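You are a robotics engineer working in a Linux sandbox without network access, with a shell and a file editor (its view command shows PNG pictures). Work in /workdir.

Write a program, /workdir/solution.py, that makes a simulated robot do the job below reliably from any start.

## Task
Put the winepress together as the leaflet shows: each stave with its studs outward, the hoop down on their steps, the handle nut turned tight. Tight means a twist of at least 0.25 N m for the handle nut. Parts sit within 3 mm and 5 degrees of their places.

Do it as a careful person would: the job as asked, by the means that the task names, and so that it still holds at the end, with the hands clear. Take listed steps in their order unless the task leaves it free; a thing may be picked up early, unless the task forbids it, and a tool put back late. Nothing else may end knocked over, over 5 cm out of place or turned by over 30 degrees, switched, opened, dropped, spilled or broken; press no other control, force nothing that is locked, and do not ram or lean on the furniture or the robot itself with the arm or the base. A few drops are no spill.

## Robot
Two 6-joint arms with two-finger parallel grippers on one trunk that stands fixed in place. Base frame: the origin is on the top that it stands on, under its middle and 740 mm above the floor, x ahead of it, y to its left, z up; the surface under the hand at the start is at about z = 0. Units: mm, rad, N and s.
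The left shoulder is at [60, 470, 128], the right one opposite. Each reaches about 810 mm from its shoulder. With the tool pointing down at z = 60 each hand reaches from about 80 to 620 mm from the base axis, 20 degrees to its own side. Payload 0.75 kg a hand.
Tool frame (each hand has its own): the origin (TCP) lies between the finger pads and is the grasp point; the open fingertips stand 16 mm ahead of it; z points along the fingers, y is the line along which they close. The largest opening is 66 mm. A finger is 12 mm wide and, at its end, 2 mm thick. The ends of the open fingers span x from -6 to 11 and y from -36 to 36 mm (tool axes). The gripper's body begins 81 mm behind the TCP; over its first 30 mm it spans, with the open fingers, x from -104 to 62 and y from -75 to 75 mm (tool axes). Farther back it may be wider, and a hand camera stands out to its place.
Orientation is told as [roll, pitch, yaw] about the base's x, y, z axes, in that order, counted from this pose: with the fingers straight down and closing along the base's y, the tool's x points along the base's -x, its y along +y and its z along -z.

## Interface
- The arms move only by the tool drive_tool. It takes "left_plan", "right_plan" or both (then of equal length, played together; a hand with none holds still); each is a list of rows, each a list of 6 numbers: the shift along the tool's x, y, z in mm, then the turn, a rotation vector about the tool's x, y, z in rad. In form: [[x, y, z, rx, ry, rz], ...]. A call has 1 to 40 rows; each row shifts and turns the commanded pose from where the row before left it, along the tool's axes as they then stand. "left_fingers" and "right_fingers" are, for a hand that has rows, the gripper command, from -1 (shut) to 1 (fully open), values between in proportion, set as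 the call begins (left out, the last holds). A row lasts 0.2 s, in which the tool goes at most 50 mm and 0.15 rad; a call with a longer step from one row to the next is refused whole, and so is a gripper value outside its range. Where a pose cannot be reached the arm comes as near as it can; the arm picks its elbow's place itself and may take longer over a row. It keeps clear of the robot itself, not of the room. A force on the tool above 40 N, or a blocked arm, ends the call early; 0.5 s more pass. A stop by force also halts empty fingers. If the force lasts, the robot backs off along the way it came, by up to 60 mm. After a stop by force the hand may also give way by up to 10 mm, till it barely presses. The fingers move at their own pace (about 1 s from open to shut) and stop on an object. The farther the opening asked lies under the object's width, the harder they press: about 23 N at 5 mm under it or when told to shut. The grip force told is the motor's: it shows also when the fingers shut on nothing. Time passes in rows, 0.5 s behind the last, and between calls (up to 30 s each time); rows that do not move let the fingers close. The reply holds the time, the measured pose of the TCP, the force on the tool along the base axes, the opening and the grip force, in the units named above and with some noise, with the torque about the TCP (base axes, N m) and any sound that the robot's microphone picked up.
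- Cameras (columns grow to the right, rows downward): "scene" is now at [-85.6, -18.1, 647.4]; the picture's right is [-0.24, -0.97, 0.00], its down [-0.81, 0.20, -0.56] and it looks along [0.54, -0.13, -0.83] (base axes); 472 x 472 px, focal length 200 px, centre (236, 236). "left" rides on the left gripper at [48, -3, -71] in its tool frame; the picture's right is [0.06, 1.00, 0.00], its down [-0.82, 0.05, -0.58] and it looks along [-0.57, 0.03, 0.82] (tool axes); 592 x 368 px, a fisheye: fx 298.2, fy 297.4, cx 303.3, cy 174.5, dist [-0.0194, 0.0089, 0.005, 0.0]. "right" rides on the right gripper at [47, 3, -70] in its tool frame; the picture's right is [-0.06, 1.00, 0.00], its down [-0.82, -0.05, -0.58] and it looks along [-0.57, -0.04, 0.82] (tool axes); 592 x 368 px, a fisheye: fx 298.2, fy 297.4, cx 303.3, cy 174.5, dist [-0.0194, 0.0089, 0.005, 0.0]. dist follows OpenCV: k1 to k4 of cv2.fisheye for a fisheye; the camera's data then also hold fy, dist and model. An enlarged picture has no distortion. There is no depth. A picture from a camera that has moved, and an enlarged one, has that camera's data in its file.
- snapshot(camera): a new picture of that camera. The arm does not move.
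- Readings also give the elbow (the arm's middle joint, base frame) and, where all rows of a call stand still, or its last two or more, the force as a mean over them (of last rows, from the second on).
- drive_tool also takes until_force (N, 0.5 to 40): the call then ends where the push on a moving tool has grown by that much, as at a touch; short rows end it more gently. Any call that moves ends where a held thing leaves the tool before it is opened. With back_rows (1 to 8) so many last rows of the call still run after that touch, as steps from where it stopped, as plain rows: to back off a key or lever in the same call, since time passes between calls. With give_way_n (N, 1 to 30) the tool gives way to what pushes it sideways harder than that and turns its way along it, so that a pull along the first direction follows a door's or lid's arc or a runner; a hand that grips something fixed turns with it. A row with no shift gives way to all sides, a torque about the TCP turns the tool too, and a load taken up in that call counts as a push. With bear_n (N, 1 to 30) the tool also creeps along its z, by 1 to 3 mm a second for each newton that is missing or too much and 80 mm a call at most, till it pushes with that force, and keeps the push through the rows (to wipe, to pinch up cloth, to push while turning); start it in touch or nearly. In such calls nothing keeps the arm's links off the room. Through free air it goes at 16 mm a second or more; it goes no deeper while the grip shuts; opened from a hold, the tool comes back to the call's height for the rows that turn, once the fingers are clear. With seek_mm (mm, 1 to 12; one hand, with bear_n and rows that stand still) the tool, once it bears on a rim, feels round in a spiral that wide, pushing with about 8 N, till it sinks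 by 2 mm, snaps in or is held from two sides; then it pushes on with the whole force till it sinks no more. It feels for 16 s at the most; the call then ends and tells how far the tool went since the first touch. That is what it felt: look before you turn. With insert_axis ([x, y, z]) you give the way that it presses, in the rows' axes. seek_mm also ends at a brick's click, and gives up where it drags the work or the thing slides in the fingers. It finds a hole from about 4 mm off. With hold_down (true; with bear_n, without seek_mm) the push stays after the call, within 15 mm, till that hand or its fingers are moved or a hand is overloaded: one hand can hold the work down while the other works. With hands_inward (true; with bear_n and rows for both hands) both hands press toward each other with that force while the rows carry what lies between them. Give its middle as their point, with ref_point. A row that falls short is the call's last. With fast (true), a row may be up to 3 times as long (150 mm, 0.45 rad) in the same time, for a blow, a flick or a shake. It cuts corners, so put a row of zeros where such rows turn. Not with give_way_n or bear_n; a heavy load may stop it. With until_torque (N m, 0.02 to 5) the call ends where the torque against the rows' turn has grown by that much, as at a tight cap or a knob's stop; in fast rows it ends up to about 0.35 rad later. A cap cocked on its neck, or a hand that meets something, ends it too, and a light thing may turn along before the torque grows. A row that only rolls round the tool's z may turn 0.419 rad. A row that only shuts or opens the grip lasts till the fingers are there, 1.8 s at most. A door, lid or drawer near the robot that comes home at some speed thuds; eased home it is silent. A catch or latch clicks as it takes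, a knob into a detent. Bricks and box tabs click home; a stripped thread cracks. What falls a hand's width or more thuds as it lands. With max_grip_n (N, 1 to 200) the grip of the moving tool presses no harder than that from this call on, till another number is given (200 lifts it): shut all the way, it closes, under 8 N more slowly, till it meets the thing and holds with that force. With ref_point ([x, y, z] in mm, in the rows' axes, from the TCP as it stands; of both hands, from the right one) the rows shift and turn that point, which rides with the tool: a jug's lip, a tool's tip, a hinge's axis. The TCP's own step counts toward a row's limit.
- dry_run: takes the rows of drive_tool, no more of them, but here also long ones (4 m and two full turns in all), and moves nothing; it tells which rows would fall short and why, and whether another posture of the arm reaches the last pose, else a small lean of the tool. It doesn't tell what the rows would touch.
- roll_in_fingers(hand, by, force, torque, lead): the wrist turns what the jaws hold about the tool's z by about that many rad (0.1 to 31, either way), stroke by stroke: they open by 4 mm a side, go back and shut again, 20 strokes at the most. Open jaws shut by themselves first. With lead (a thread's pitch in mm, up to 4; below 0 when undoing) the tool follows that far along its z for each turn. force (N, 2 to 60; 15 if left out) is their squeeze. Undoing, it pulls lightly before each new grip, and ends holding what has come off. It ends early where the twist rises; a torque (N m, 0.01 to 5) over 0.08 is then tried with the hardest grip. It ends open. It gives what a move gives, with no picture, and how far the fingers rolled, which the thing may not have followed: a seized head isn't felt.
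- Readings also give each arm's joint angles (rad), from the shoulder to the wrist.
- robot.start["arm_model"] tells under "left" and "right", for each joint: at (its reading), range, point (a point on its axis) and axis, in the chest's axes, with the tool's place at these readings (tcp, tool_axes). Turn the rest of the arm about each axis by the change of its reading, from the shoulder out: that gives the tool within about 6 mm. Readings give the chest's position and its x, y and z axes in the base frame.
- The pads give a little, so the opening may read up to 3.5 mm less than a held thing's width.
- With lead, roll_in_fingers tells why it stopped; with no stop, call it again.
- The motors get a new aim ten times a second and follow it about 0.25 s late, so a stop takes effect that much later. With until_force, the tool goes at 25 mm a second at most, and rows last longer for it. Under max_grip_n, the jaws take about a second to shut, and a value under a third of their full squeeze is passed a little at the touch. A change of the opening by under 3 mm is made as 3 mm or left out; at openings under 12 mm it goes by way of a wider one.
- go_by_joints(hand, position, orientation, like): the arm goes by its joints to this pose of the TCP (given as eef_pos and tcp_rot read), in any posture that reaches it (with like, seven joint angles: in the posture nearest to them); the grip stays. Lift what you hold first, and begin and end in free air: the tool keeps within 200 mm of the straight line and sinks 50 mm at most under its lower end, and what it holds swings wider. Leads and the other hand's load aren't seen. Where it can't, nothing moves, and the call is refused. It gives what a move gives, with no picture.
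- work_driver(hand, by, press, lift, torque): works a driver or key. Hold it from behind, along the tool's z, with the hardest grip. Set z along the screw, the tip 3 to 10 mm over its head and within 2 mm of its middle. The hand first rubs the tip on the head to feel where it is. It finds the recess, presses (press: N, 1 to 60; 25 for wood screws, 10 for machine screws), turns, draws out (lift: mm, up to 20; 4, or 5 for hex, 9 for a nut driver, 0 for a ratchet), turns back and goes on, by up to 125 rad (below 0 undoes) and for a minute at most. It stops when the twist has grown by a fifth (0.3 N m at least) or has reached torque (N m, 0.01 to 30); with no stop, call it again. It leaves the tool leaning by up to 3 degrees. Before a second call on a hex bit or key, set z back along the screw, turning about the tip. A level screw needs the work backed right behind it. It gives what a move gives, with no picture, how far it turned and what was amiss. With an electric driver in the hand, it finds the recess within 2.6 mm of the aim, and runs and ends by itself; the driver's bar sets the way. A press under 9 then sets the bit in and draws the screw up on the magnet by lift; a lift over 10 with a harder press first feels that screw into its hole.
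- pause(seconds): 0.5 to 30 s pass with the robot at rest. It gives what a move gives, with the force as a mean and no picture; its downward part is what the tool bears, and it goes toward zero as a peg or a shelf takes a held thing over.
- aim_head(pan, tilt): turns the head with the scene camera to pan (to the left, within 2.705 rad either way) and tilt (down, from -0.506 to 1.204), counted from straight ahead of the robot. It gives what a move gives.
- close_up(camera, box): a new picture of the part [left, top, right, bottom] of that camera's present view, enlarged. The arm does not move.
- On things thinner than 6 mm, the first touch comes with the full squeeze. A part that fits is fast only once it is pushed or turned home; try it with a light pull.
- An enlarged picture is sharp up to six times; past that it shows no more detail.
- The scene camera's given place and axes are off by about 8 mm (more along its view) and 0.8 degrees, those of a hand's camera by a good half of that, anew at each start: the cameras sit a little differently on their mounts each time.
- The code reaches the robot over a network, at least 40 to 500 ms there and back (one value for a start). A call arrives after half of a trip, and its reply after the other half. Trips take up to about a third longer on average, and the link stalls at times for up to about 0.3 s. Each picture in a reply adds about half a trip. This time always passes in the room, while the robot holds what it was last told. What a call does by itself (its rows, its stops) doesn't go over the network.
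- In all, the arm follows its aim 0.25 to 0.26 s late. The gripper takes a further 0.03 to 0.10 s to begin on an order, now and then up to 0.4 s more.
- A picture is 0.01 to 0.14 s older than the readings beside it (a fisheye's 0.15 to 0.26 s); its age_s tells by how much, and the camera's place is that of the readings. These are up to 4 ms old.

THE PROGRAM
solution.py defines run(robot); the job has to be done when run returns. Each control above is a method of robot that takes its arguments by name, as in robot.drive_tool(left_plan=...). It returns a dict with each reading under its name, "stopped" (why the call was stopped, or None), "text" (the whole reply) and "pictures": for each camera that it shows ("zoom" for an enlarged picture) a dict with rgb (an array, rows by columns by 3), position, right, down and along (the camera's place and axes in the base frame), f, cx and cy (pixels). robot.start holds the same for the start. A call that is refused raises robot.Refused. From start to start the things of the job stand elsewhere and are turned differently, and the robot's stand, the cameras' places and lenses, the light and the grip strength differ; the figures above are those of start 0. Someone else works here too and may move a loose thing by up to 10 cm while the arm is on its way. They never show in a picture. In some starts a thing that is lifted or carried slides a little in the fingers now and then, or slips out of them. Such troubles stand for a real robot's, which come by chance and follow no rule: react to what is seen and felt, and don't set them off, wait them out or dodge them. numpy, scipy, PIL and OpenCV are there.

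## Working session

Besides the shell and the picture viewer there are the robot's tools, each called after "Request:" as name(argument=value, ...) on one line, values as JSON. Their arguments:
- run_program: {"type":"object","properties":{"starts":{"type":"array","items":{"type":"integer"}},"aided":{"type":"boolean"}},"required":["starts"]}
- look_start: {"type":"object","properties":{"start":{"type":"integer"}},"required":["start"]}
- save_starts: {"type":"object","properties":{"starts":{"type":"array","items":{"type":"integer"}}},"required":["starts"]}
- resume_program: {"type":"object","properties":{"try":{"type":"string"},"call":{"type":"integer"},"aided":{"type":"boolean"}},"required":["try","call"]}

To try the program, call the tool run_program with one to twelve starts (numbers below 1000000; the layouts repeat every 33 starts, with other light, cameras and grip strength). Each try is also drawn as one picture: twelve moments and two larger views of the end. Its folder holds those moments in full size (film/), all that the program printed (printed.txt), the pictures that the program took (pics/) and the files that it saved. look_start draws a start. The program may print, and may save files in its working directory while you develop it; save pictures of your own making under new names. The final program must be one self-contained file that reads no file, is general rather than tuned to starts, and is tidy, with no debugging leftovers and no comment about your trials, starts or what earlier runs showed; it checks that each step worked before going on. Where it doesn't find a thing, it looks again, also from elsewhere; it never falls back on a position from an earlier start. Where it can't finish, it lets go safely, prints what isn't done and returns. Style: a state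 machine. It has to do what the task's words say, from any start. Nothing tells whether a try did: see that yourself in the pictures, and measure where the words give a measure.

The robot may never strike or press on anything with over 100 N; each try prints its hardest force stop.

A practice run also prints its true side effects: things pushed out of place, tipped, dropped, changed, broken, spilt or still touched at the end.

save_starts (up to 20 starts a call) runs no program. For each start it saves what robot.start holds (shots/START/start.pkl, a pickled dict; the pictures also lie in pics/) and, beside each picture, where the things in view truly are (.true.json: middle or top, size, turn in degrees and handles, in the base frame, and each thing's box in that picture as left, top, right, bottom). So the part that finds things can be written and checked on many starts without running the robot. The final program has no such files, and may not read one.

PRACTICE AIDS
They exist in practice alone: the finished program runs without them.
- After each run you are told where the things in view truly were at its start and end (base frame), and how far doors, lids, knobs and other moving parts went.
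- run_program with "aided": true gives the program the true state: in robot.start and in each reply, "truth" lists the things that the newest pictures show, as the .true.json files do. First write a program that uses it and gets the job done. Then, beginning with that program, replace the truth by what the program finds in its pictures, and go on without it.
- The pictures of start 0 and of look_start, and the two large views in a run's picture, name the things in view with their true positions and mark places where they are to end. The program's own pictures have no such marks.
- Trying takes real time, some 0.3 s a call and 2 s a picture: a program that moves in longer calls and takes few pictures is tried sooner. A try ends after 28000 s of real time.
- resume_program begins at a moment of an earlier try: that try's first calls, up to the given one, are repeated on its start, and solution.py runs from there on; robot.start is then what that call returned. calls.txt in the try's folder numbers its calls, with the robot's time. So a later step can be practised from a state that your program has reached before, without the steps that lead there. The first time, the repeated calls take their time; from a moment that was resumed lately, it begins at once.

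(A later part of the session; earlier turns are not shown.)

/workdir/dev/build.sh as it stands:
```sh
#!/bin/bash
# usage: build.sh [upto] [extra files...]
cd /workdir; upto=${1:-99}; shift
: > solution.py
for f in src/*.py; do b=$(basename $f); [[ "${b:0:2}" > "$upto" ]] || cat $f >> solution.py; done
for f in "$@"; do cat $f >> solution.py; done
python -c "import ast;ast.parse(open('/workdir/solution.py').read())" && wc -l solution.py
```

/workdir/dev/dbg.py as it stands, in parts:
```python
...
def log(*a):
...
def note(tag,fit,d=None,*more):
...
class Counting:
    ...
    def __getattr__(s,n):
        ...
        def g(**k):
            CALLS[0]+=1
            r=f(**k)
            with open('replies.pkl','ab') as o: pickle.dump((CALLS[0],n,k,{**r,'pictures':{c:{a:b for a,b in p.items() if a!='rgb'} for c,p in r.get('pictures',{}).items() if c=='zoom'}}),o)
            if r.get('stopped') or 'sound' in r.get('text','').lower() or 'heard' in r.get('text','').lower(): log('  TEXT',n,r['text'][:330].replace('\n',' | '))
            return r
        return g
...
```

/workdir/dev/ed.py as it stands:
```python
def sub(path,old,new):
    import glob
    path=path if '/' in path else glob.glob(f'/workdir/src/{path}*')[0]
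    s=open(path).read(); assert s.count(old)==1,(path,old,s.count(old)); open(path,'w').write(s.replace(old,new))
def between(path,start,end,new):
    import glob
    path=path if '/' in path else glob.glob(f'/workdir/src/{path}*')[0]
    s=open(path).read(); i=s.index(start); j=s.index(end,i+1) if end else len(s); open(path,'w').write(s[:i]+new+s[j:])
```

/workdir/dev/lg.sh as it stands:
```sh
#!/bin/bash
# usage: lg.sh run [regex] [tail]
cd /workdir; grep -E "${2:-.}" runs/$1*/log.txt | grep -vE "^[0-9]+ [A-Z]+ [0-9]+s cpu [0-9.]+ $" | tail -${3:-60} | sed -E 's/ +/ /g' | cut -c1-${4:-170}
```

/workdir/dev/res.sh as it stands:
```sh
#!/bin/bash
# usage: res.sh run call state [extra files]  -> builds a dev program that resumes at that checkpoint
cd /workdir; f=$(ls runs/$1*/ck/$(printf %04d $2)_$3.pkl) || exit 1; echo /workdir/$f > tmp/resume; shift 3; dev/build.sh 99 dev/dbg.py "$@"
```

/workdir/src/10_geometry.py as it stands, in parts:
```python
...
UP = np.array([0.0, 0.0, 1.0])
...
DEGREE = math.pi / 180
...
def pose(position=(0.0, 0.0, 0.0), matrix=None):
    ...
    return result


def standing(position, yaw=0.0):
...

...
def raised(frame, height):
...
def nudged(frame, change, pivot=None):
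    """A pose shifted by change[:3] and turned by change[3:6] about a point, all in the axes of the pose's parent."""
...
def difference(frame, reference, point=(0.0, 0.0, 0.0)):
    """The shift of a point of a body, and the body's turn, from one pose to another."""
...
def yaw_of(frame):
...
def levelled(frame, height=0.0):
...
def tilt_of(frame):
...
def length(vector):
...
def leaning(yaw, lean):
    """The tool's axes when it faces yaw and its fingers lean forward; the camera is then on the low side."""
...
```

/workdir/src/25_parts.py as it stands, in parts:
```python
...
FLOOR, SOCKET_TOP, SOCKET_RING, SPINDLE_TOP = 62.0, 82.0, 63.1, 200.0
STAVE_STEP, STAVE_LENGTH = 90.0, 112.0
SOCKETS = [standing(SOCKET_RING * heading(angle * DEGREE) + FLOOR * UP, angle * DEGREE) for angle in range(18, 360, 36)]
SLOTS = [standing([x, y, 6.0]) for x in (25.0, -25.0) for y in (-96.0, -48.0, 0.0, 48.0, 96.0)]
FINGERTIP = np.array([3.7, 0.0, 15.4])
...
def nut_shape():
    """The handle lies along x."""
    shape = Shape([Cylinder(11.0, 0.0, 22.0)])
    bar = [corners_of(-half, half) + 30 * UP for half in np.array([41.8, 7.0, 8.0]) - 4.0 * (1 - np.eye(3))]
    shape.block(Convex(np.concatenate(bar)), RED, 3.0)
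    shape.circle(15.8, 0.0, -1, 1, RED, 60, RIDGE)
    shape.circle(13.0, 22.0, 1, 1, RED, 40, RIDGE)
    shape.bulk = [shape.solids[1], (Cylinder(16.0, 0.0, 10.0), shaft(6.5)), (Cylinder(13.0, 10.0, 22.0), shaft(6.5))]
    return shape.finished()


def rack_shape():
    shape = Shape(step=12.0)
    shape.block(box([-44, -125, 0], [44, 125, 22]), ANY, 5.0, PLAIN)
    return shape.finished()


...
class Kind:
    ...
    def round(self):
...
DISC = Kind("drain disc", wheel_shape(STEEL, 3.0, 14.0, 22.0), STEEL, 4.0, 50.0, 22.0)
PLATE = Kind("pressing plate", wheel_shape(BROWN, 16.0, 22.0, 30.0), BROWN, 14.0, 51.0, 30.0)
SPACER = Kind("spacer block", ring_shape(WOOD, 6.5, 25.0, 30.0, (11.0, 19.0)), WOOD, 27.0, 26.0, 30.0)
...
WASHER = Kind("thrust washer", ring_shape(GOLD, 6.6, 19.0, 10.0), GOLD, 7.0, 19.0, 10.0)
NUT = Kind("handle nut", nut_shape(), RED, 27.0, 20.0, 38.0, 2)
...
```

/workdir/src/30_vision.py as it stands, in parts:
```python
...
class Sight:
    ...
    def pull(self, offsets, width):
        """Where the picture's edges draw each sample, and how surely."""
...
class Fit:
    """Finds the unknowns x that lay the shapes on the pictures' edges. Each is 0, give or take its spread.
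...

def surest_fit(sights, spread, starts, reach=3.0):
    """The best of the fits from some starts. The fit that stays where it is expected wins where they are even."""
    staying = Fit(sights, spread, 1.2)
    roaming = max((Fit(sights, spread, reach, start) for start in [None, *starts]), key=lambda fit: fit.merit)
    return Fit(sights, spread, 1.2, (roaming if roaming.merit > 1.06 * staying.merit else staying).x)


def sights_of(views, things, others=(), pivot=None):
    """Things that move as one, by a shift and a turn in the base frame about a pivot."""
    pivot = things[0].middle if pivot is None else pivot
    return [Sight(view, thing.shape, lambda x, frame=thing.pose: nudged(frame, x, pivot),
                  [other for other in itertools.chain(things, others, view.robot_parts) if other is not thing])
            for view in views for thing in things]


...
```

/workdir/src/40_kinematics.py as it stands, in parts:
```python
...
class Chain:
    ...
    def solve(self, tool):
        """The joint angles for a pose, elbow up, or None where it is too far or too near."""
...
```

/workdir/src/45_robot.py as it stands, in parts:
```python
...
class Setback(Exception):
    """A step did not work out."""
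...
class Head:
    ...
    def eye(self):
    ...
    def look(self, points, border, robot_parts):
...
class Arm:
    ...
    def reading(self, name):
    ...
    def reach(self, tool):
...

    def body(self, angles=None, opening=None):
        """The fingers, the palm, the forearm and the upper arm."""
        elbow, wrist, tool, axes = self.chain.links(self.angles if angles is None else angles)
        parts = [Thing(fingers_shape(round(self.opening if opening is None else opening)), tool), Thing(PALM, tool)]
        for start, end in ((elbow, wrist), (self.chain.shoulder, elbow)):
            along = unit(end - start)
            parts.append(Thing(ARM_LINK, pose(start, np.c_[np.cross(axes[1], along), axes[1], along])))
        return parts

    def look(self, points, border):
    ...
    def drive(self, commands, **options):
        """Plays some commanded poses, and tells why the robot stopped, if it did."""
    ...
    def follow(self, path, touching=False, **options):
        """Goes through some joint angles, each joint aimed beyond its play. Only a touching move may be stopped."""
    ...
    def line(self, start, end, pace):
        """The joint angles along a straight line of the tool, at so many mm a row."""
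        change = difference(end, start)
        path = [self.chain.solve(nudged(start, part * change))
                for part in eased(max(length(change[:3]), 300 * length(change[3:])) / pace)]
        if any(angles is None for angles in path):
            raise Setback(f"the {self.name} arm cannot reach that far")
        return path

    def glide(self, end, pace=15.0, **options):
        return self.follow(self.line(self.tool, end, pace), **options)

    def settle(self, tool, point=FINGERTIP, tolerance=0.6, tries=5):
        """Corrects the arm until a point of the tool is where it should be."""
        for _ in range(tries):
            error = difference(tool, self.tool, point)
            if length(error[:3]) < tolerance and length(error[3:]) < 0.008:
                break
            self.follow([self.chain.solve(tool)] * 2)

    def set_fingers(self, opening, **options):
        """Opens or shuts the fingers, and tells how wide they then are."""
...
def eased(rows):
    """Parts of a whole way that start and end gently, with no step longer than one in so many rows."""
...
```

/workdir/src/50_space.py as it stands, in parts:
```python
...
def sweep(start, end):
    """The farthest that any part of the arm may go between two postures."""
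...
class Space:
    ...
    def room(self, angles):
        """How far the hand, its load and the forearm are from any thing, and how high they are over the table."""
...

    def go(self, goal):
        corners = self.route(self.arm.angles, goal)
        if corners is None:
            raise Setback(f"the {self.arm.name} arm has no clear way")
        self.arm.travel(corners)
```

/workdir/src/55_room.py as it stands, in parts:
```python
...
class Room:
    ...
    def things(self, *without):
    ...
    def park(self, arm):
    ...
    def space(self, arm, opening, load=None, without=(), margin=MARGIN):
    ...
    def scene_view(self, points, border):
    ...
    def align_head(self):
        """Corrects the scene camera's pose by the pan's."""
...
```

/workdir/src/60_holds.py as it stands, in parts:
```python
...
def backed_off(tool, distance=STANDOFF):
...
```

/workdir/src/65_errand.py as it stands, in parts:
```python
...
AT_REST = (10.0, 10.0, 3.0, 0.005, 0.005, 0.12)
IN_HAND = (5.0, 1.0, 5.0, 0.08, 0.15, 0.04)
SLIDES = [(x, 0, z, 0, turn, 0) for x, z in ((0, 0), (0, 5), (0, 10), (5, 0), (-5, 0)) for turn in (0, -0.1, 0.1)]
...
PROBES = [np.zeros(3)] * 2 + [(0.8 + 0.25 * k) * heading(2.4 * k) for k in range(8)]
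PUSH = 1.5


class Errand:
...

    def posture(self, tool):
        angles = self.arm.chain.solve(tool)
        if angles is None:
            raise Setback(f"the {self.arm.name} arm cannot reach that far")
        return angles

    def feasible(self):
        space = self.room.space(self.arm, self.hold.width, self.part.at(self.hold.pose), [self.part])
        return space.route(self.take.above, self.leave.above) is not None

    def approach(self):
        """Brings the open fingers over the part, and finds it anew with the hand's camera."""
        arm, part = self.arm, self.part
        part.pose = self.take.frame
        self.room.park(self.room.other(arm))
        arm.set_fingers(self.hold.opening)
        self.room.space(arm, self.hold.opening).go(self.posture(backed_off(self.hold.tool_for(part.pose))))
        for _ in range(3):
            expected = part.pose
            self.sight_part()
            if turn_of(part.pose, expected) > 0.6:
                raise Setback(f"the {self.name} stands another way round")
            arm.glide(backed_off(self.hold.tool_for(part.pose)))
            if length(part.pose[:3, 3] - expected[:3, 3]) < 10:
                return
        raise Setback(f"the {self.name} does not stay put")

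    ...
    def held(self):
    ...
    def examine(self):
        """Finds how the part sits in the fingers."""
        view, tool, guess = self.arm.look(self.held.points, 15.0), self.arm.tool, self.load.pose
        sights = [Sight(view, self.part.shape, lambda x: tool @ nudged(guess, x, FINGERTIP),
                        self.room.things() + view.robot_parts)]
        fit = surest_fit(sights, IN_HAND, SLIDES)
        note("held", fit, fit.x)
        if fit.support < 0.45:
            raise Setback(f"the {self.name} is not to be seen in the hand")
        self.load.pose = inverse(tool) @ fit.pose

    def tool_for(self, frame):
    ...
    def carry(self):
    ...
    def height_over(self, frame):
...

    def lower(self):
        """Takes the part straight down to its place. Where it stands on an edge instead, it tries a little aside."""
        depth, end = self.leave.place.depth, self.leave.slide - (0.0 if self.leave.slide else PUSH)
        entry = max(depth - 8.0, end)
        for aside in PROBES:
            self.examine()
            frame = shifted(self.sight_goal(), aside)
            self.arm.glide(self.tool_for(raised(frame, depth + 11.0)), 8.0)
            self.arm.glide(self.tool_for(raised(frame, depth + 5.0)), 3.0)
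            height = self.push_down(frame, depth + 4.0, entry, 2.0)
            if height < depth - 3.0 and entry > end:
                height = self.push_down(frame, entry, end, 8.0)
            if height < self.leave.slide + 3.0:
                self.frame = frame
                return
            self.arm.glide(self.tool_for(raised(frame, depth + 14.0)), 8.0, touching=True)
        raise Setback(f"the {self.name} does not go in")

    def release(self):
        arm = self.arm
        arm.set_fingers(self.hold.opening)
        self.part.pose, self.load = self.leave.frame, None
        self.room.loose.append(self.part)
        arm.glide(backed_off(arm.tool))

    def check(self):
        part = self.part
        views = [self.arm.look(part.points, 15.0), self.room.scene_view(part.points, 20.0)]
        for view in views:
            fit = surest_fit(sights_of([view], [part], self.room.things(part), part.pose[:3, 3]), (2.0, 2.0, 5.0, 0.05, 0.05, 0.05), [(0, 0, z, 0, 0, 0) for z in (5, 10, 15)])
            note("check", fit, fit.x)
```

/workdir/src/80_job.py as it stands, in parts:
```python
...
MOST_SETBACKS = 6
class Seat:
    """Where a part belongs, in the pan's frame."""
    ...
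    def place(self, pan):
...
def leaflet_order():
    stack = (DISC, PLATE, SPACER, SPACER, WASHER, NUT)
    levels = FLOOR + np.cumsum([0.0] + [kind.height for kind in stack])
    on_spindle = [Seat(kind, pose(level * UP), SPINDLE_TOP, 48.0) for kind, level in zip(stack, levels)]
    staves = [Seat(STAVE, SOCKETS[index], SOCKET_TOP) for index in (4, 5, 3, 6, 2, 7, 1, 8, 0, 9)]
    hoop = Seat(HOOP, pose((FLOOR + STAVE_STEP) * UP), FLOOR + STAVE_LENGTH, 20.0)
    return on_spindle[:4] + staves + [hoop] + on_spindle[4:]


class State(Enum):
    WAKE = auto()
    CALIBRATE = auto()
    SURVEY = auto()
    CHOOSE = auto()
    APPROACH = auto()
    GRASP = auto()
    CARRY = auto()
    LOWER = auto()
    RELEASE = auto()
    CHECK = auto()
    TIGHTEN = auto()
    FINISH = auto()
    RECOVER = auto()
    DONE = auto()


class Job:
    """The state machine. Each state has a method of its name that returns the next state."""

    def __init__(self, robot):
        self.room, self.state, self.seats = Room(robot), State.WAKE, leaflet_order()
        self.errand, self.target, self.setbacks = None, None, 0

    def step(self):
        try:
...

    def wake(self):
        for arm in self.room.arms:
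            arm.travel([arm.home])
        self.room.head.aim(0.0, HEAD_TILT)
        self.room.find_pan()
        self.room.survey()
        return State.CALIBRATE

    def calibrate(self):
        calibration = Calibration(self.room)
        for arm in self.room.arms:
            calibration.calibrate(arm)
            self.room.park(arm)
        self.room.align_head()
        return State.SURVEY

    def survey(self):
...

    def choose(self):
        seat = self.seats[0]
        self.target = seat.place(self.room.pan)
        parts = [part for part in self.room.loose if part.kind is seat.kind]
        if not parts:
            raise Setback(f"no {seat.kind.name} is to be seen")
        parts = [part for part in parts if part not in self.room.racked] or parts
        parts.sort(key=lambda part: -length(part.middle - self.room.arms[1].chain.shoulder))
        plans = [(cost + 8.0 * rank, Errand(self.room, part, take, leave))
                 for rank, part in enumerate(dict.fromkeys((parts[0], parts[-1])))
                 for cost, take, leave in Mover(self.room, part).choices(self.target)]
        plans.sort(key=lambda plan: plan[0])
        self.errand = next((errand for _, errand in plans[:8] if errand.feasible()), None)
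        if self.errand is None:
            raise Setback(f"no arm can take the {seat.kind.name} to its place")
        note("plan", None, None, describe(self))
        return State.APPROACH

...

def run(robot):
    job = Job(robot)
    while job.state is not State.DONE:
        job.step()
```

```bash
cd /workdir && cat > src/70_nut.py <<'EOF'
# ---------------------------------------------------------------- tightening the nut

FORK_OPENING, FORK_DEPTH, FORK_LIFT, FORK_PLAY = 50.0, 23.0, 27.0, 0.96
ON_SPINDLE = (0.5, 0.5, 3.0, 0.005, 0.005, 1.0)
TWIST = 0.55
MOST_STROKES = 22


class Fork:
    """Screws the nut down. The open fingers straddle its handle, and the wrist rolls it on by half turns."""

    def __init__(self, room, arm, nut, level):
        self.room, self.arm, self.nut, self.level = room, arm, nut, level
        self.strokes, self.friction = 0, 0.0

    @property
    def height(self):
        return self.nut.pose[2, 3] - self.level

    @property
    def twist(self):
        return float(self.arm.reading("wrist_torque")[2]) - self.friction

    def tool(self, yaw, lift):
        return pose(self.nut.pose[:3, 3] + (FORK_DEPTH + FINGERTIP[2] + lift) * UP, leaning(yaw, 0.0))

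    def sight(self):
        """Finds how high the nut is and how its handle stands."""
        nut = self.nut
        views = [self.arm.look(nut.points, 15.0), self.room.scene_view(nut.points, 20.0)]
        starts = [(0, 0, z, 0, 0, yaw) for z in (-2, 2) for yaw in np.arange(-1.5, 1.6, 0.3)]
        fit = surest_fit(sights_of(views, [nut], self.room.things(nut), nut.pose[:3, 3]), ON_SPINDLE, starts)
        note("nut", fit, fit.x, self.height + fit.x[2])
        if fit.support < 0.5:
            raise Setback("the handle nut is not to be seen on the spindle")
        nut.pose = standing(np.r_[nut.pose[:2, 3], fit.pose[2, 3]], yaw_of(fit.pose))

    def hover(self):
        """Brings the fork over the handle with the wrist wound back, and gives its yaw."""
        arm = self.arm
        if abs(arm.opening - FORK_OPENING) > 3:
            arm.set_fingers(FORK_OPENING)
        yaw = min((yaw_of(self.nut.pose) + turn for turn in (0, math.pi)),
                  key=lambda yaw: abs(arm.posture(self.tool(yaw, FORK_LIFT))[5] + ROLL_LIMIT / 2))
        self.room.space(arm, FORK_OPENING).go(arm.posture(self.tool(yaw, FORK_LIFT)))
        return yaw

    def roll(self, end, step, **options):
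        angles = self.arm.angles
        rolls = np.linspace(angles[5], end, 2 + int(abs(end - angles[5]) / step))[1:]
        return self.arm.follow([np.r_[angles[:5], roll] for roll in rolls], touching=True, **options)

    def stroke(self):
        """Turns the nut on as far as the wrist goes, and tells whether it came to a stop on the way."""
        arm, self.strokes = self.arm, self.strokes + 1
        yaw = self.hover()
        if self.strokes % 3 == 1 or self.height < PITCH:
            self.sight()
            yaw = self.hover()
        arm.glide(self.tool(yaw, 0.0), 8.0)
        start = arm.angles[5]
        self.roll(start + FORK_PLAY / 2, 0.14)
        self.friction += self.twist
        stopped = self.roll(ROLL_LIMIT, 0.1, until_torque=0.25)
        self.nut.pose = screwed(self.nut.pose, max(arm.angles[5] - start - FORK_PLAY, 0.0))
        note("stroke", None, None, round(self.height, 1), round(self.friction, 2), round(self.twist, 2), stopped)
        return stopped is not None

    def pull_tight(self):
        """Rolls on in small steps, and tells whether the twist has reached its mark twice running."""
        arm, start, reached = self.arm, self.arm.angles[5], 0
        for _ in range(20):
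            if reached == 2 or arm.angles[5] > ROLL_LIMIT + 0.35:
                break
            arm.drive([arm.command @ standing([0, 0, 0], 0.03)] * 3)
            reached = reached + 1 if self.twist > TWIST else 0
            note("twist", None, None, round(arm.angles[5] - start, 3), round(self.twist, 2))
        self.nut.pose = screwed(self.nut.pose, arm.angles[5] - start)
        return reached == 2

    def withdraw(self):
        self.roll(self.arm.angles[5] - FORK_PLAY / 2, 0.14)
        self.arm.glide(backed_off(self.arm.tool, FORK_LIFT), 8.0)


EOF
cat > /tmp/e.py <<'EOF'
exec(open('/workdir/dev/ed.py').read())
sub('25','''+ 30 * UP for half in np.array([41.8, 7.0, 8.0]) - 4.0 * (1 - np.eye(3))]''','''+ 30 * UP for half in np.array([41.4, 6.6, 8.4]) - 3.5 * (1 - np.eye(3))]''')
sub('25','''STAVE_STEP, STAVE_LENGTH = 90.0, 112.0
''','''STAVE_STEP, STAVE_LENGTH = 90.0, 112.0
THREAD_START, PITCH = 10.3, 1.75
''')
sub('25','''def rack_shape():''','''def screwed(frame, turn):
    """The nut's pose after a clockwise turn on its thread."""
    return frame @ standing([0, 0, -PITCH * turn / (2 * math.pi)], -turn)


def rack_shape():''')
sub('45','''    def body(self, angles=None''','''    def posture(self, tool):
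        angles = self.chain.solve(tool)
        if angles is None:
            raise Setback(f"the {self.name} arm cannot reach that far")
        return angles

    def body(self, angles=None''')
between('45','''        path = [self.chain.solve(nudged(start, part''','''    def glide(''','''        return [self.posture(nudged(start, part * change))
                for part in eased(max(length(change[:3]), 300 * length(change[3:])) / pace)]

''')
sub('45','self.follow([self.chain.solve(tool)] * 2)','self.follow([self.posture(tool)] * 2)')
sub('50','''    def go(self, goal):
        corners''','''    def go(self, goal):
        if sweep(self.arm.angles, goal) < 12.0:
            return
        corners''')
between('65','    def posture(self, tool):','    def feasible','')
import re
p='/workdir/src/65_errand.py'; s=open(p).read(); s=s.replace('self.posture(','self.arm.posture('); open(p,'w').write(s)
sub('65','''PUSH = 1.5
''','''LET_GO = (2.0, 2.0, 5.0, 0.05, 0.05, 0.05)
PUSH = 1.5
ROLL_LIMIT = 2.6
''')
between('65','    def release(self):',None,'''    def wind_back(self):
        """Turns the nut back in the air, so that the wrist has its whole range for starting it."""
        turn = self.arm.angles[5] + ROLL_LIMIT
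        self.leave.frame = levelled(self.held.pose) @ standing([0, 0, 0], turn)
        self.leave.frame[:3, 3] = self.leave.place.frames[0][:3, 3]
        self.carry()

    def thread(self):
        """Turns the nut on to its thread under a light push, and tries it with a light pull."""
        arm = self.arm
        turns = np.arange(0.1, ROLL_LIMIT - arm.angles[5], 0.12)
        arm.follow([arm.posture(self.tool_for(raised(screwed(self.frame, turn), -PUSH))) for turn in turns], touching=True)
        self.leave.frame, tool = screwed(self.frame, turns[-1]), arm.tool
        arm.glide(raised(tool, 7.0), 3.0, touching=True)
        note("pull", None, difference(arm.tool, tool, FINGERTIP), self.height_over(self.leave.frame), arm.reading("contact_force"))
        if arm.tool[2, 3] - tool[2, 3] > 4.0:
            raise Setback("the handle nut has not taken the thread")
        arm.glide(tool, 3.0, touching=True)

    def release(self):
        arm = self.arm
        arm.set_fingers(self.hold.opening)
        self.part.pose, self.load = self.leave.frame, None
        self.room.loose.append(self.part)
        arm.glide(backed_off(arm.tool))

    def check(self):
        """Looks whether the part sits where it was left."""
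        part = self.part
        sights = sights_of([self.arm.look(part.points, 15.0)], [part], self.room.things(part), part.pose[:3, 3])
        fit = surest_fit(sights, LET_GO, [(0, 0, z, 0, 0, 0) for z in (5, 10, 15)])
        note("check", fit, fit.x)
        if fit.support < 0.5:
            raise Setback(f"the {self.name} is not where it was left")
        if self.leave.place.depth and (length(fit.x[:3]) > 3.0 or tilt_of(fit.pose) > 4 * DEGREE):
            raise Setback(f"the {self.name} does not sit right")

    def holds_on(self):
        return self.load is not None and self.arm.opening > self.hold.width - 4.5

    def draw_out(self):
        """Lifts the part straight up, clear of its socket or the spindle."""
        rise = self.leave.place.stroke - self.height_over(self.leave.frame)
        self.arm.glide(raised(self.arm.tool, float(np.clip(rise, 10.0, self.leave.place.stroke))), 8.0, touching=True)

    def let_go(self):
        self.load = None
        self.arm.set_fingers(self.hold.opening)
        if self.arm.reach(backed_off(self.arm.tool)) is not None:
            self.arm.glide(backed_off(self.arm.tool), touching=True)


''')
sub('80','''    on_spindle = [Seat(kind, pose(level * UP), SPINDLE_TOP, 48.0) for kind, level in zip(stack, levels)]
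''','''    on_spindle = [Seat(kind, pose(level * UP), SPINDLE_TOP, 48.0) for kind, level in zip(stack, levels)]
    nut = Seat(NUT, pose((levels[-1] + THREAD_START) * UP), SPINDLE_TOP)
''')
sub('80','stack = (DISC, PLATE, SPACER, SPACER, WASHER, NUT)','stack = (DISC, PLATE, SPACER, SPACER, WASHER)')
sub('80','+ [hoop] + on_spindle[4:]','+ [hoop] + on_spindle[4:] + [nut]')
between('80','    LOWER = auto()','class Job','''    LOWER = auto()
    THREAD = auto()
    RELEASE = auto()
    CHECK = auto()
    TURN = auto()
    TIGHTEN = auto()
    RECOVER = auto()
    FINISH = auto()
    DONE = auto()


''')
between('80','        self.errand, self.target, self.setbacks =','    def wake','''        self.errand, self.target, self.fork = None, None, None
        self.setbacks, self.calibrated, self.tight = 0, False, False

    def step(self):
        try:
            self.state = getattr(self, self.state.name.lower())()
        except (Setback, self.room.link.robot.Refused) as setback:
            print(f"{self.state.name.lower()}: {setback}")
            self.setbacks += 1
            self.state = State.RECOVER if self.setbacks <= MOST_SETBACKS else State.FINISH

''')
sub('80','''        self.room.align_head()
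        return State.SURVEY''','''        self.room.align_head()
        self.calibrated = True
        return State.SURVEY''')
sub('80','''    def choose(self):
        seat = self.seats[0]
''','''    def choose(self):
        if not self.seats:
            return State.TURN
        seat = self.seats[0]
''')
between('80','    def lower(self):','def run(robot)','''    def lower(self):
        threading = self.errand.part.kind is NUT and self.errand.leave.place is self.target
        if threading:
            self.errand.wind_back()
        self.errand.lower()
        return State.THREAD if threading else State.RELEASE

    def thread(self):
        self.errand.thread()
        return State.RELEASE

    def release(self):
        self.errand.release()
        return State.CHECK

    def check(self):
        errand = self.errand
        errand.check()
        if errand.leave.place is self.target:
            self.room.loose.remove(errand.part)
            self.room.fitted.append(errand.part)
            seat, self.setbacks = self.seats.pop(0), 0
            if seat.kind is NUT:
                self.fork = Fork(self.room, errand.arm, errand.part, seat.frame[2, 3] - THREAD_START)
        self.errand = None
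        return State.CHOOSE

    def turn(self):
        if self.fork.strokes == MOST_STROKES:
            return State.FINISH
        if self.fork.stroke():
            return State.TIGHTEN
        self.fork.withdraw()
        return State.TURN

    def tighten(self):
        reached = self.fork.pull_tight()
        self.fork.withdraw()
        self.fork.sight()
        self.tight = reached and self.fork.height < 2.0
        return State.FINISH if self.tight else State.TURN

    def recover(self):
        errand = self.errand
        if errand and errand.holds_on():
            errand.draw_out()
            return State.CARRY
        if errand:
            errand.let_go()
        self.errand = None
        for arm in self.room.arms:
            self.room.park(arm)
        return State.SURVEY if self.calibrated else State.WAKE

    def finish(self):
        for arm in self.room.arms:
            try:
                self.room.park(arm)
            except (Setback, self.room.link.robot.Refused) as setback:
                print(f"finish: {setback}")
        undone = [f"{count} x {name} not fitted" for name, count in Counter(seat.kind.name for seat in self.seats).items()]
        undone += [] if self.tight else ["the handle nut not tight"]
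        print("Not done: " + ", ".join(undone) if undone else "The winepress is together and its nut is tight.")
        return State.DONE


''')
EOF
python /tmp/e.py && dev/res.sh 021_start0 707 CARRY && cat > tmp/x.py <<'EOF'
def PATCH(job):
    job.fork=None; job.calibrated=True; job.tight=False; job.seats=leaflet_order()[-1:]
    job.target=job.seats[0].place(job.room.pan); e=job.errand; e.leave.place=job.target; e.leave.frame=raised(e.leave.frame,THREAD_START); e.leave.slide=0.
EOF
dev/res.sh 021_start0 707 CARRY tmp/x.py
```

```text
2128 solution.py
2131 solution.py
```

Request:
resume_program(try="021_start0", call=707)

```text
start 0: the program ran to its end; ended at 1614 s after 134 calls; force stops 0; side effects: none; picture: runs/026_start0/film.png
truly, at the start (base frame, mm): press pan middle [393.0, -157.0, 100.0], turned 179.0 degrees; stave middle [435.0, 259.0, 62.0], turned -92.0 degrees; stave middle [433.0, 211.0, 62.0], turned -92.0 degrees; stave middle [431.0, 163.0, 62.0], turned -92.0 degrees; stave middle [429.0, 115.0, 62.0], turned -92.0 degrees; stave middle [427.0, 67.0, 62.0], turned -92.0 degrees; stave middle [385.0, 261.0, 62.0], turned -92.0 degrees; stave middle [383.0, 213.0, 62.0], turned -92.0 degrees; stave middle [381.0, 165.0, 62.0], turned -92.0 degrees; stave middle [379.0, 117.0, 62.0], turned -92.0 degrees; stave middle [377.0, 69.0, 62.0], turned -92.0 degrees; hoop middle [422.0, -386.0, 9.0], turned -94.0 degrees; drain disc middle [211.0, -250.0, 11.0], turned 93.0 degrees; pressing plate middle [230.0, -410.0, 15.0], turned 86.0 degrees; spacer block middle [529.0, -515.0, 15.0], turned -152.0 degrees; spacer block middle [347.0, -616.0, 15.0], turned -24.0 degrees
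truly, at the end (base frame, mm): press pan middle [393.0, -157.0, 100.0], turned 179.0 degrees; stave middle [412.0, -224.0, 118.0], turned 17.0 degrees; stave middle [444.0, -202.0, 118.0], turned 53.0 degrees; stave middle [456.0, -165.0, 118.0], turned 89.0 degrees; stave middle [444.0, -128.0, 118.0], turned 125.0 degrees; stave middle [414.0, -105.0, 118.0], turned 161.0 degrees; stave middle [342.0, -200.0, 118.0], turned -55.0 degrees; stave middle [330.0, -164.0, 118.0], turned -91.0 degrees; stave middle [343.0, -127.0, 118.0], turned -127.0 degrees; stave middle [375.0, -104.0, 118.0], turned -163.0 degrees; stave middle [373.0, -224.0, 118.0], turned -19.0 degrees; hoop middle [393.0, -164.0, 161.0], turned -53.0 degrees; drain disc middle [394.0, -164.0, 73.0], turned 75.0 degrees; pressing plate middle [393.0, -164.0, 99.0], turned 103.0 degrees; spacer block middle [393.0, -164.0, 129.0], turned -110.0 degrees; spacer block middle [393.0, -164.0, 159.0], turned 41.0 degrees
The winepress is together and its nut is tight.
seats left 0 calls 841
```

```bash
cd /workdir && dev/lg.sh 026 . 70 150
```

```text
709 held 0.86/102 [ 1. 0.1 -0.9 0.3 -0.8 0.8]
712 held 0.81/101 [ 0.1 -0. 0. -0.1 -0.2 -0.3]
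715 held 0.82/101 [-1.4 -0.2 -1. -0.6 4. -0.2]
718 push [-0.2 -0. 2. -0.4 0.5 -0.3] -1.5 [16.2 13.4 9. ]
721 pull [-0.1 -0. 0.1 -0.3 0.6 -0.1] 1.3895810723736304 [-14. -11.8 -18.1]
726 check 0.86/120 [-0. -0.2 -0.2 2.4 -0.7 0.5]
731 nut 0.75/218 [-0.1 -0.2 1. -0.2 -0. -0.3] 9.880179664244604
734 stroke 9.3 0.03 0.07 None
741 stroke 8.4 0.02 0.03 None
748 stroke 7.5 0.03 0.03 None
755 nut 0.81/223 [-0. -0. -0.1 0.2 0. -0.3] 7.396365777471037
758 stroke 6.5 0.0 0.1 None
765 stroke 5.6 -0.03 0.05 None
772 stroke 4.8 0.03 0.05 None
779 nut 0.79/229 [ 0. -0.1 -0.1 0.1 -0. -0.1] 4.7049912290170655
782 stroke 3.8 0.03 0.01 None
789 stroke 3.0 0.03 0.02 None
796 stroke 2.1 0.05 0.02 None
803 nut 0.84/220 [ 0. -0.1 0.2 0.1 -0. 1. ] 2.2543008377010327
806 stroke 1.4 0.03 0.06 None
813 nut 0.83/224 [ 0.1 -0.2 -0. 0. -0. 0.7] 1.3324923803647934
817 stroke 0.5 0.02 0.08 None
824 nut 0.86/224 [-0. -0.1 0.2 0. 0. -0.3] 0.6199149623781556
827 TEXT drive_tool clock: 1594.0 | left_eef_pos: [246.6, 445.9, 331.3] | left_tcp_rot: [-0.044, -0.012, 0.07] | left_contact_force: [0.2, 0.8, -0.4] 
827 stroke 0.0 0.03 -0.04 stopped in row 28 (right hand): the torque grew by the amount asked; the commanded pose is now the measured one
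828 twist 0.014 0.03
829 twist 0.022 0.32
830 twist 0.035 0.39
831 twist 0.063 0.5
832 twist 0.082 0.48
833 twist 0.112 0.58
834 twist 0.135 0.69
839 nut 0.69/217 [ 0. 0.1 -0.6 -0.2 0.2 2.1] -0.5803501997140722
```

View /workdir/runs/026_start0/film.png

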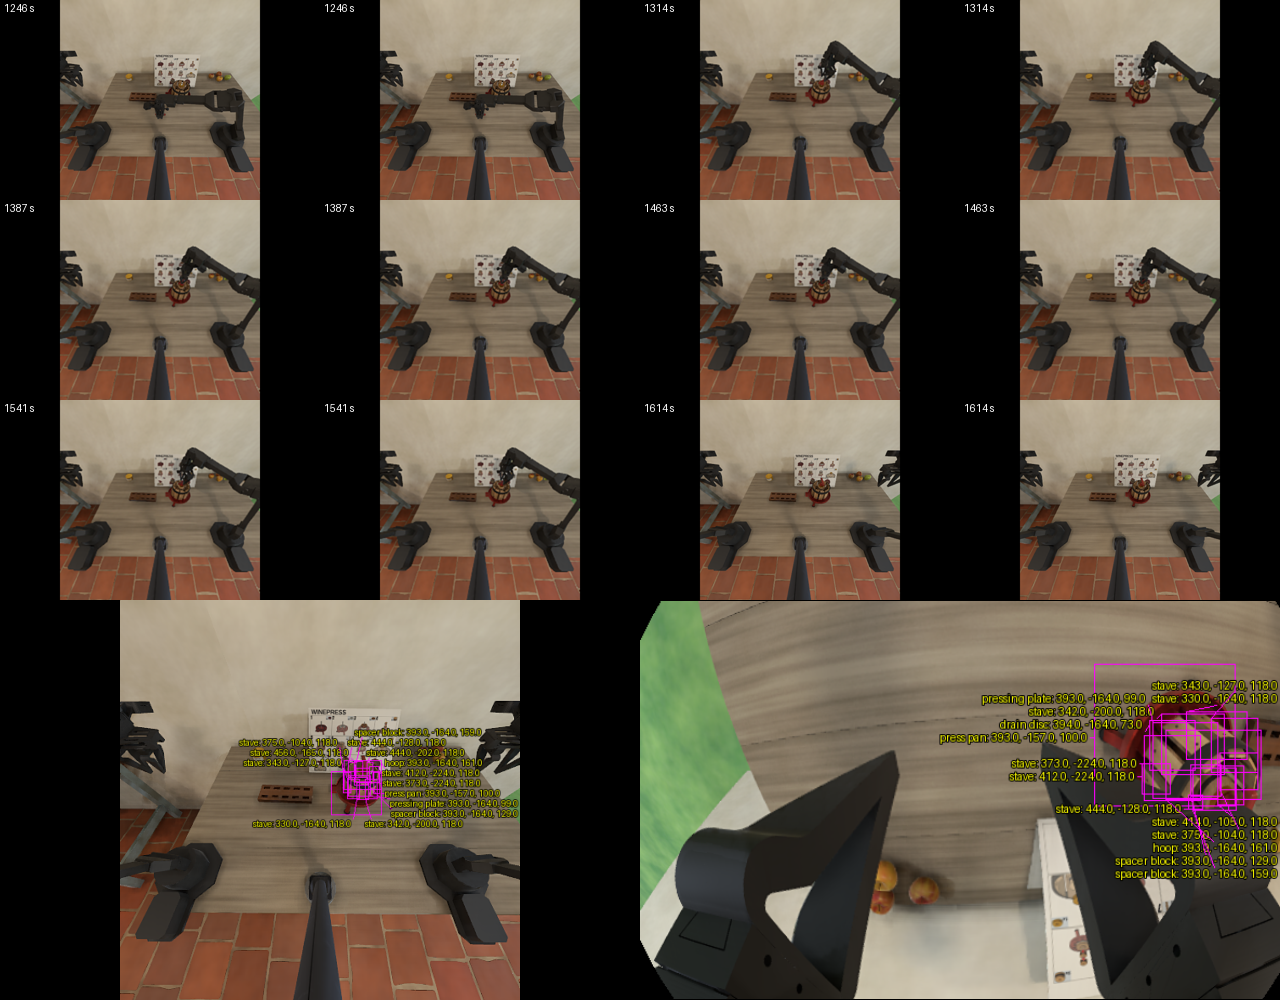

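```bash
cd /workdir && cat > /tmp/e.py <<'EOF'
exec(open('/workdir/dev/ed.py').read())
between('30','def surest_fit','def sights_of','''def surest_fit(sights, likely, possible, starts):
    """The fit within the likely spread, unless one from the starts, within the possible spread, is clearly better."""
    staying = Fit(sights, likely, 1.2)
    roaming = max((Fit(sights, possible, 3.0, start) for start in [None, *starts]), key=lambda fit: fit.merit)
    if roaming.merit > 1.06 * staying.merit:
        return Fit(sights, possible, 1.2, roaming.x)
    return Fit(sights, likely, 1.2, staying.x)


''')
sub('65','''IN_HAND = (5.0, 1.0, 5.0, 0.08, 0.15, 0.04)''','''HELD_FAST = (1.0, 1.0, 1.0, 0.03, 0.008, 0.03)
IN_HAND = (5.0, 1.0, 5.0, 0.08, 0.15, 0.04)''')
sub('65','surest_fit(sights, IN_HAND, SLIDES)','surest_fit(sights, HELD_FAST, IN_HAND, SLIDES)')
sub('65','LET_GO = (2.0, 2.0, 5.0, 0.05, 0.05, 0.05)','IN_PLACE = (1.0, 1.0, 1.0, 0.01, 0.01, 0.02)\nLET_GO = (2.0, 2.0, 5.0, 0.05, 0.05, 0.05)')
sub('65','surest_fit(sights, LET_GO,','surest_fit(sights, IN_PLACE, LET_GO,')
sub('70','''        fit = surest_fit(sights_of(views, [nut], self.room.things(nut), nut.pose[:3, 3]), ON_SPINDLE, starts)''','''        sights = sights_of(views, [nut], self.room.things(nut), nut.pose[:3, 3])
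        fit = surest_fit(sights, ON_SPINDLE, ON_SPINDLE, starts)''')
sub('dev/dbg.py'.join(['/workdir/','']),"log('  TEXT',n,r['text'][:330].replace('\\n',' | '))","log('  TEXT',n,r.get('stopped'),' | '.join(l for l in r['text'].split('\\n') if not l.startswith(('left_','right_','chest','head pan','clock')))[:400])")
EOF
python /tmp/e.py && dev/build.sh 99 dev/dbg.py
```

```text
2133 solution.py
```

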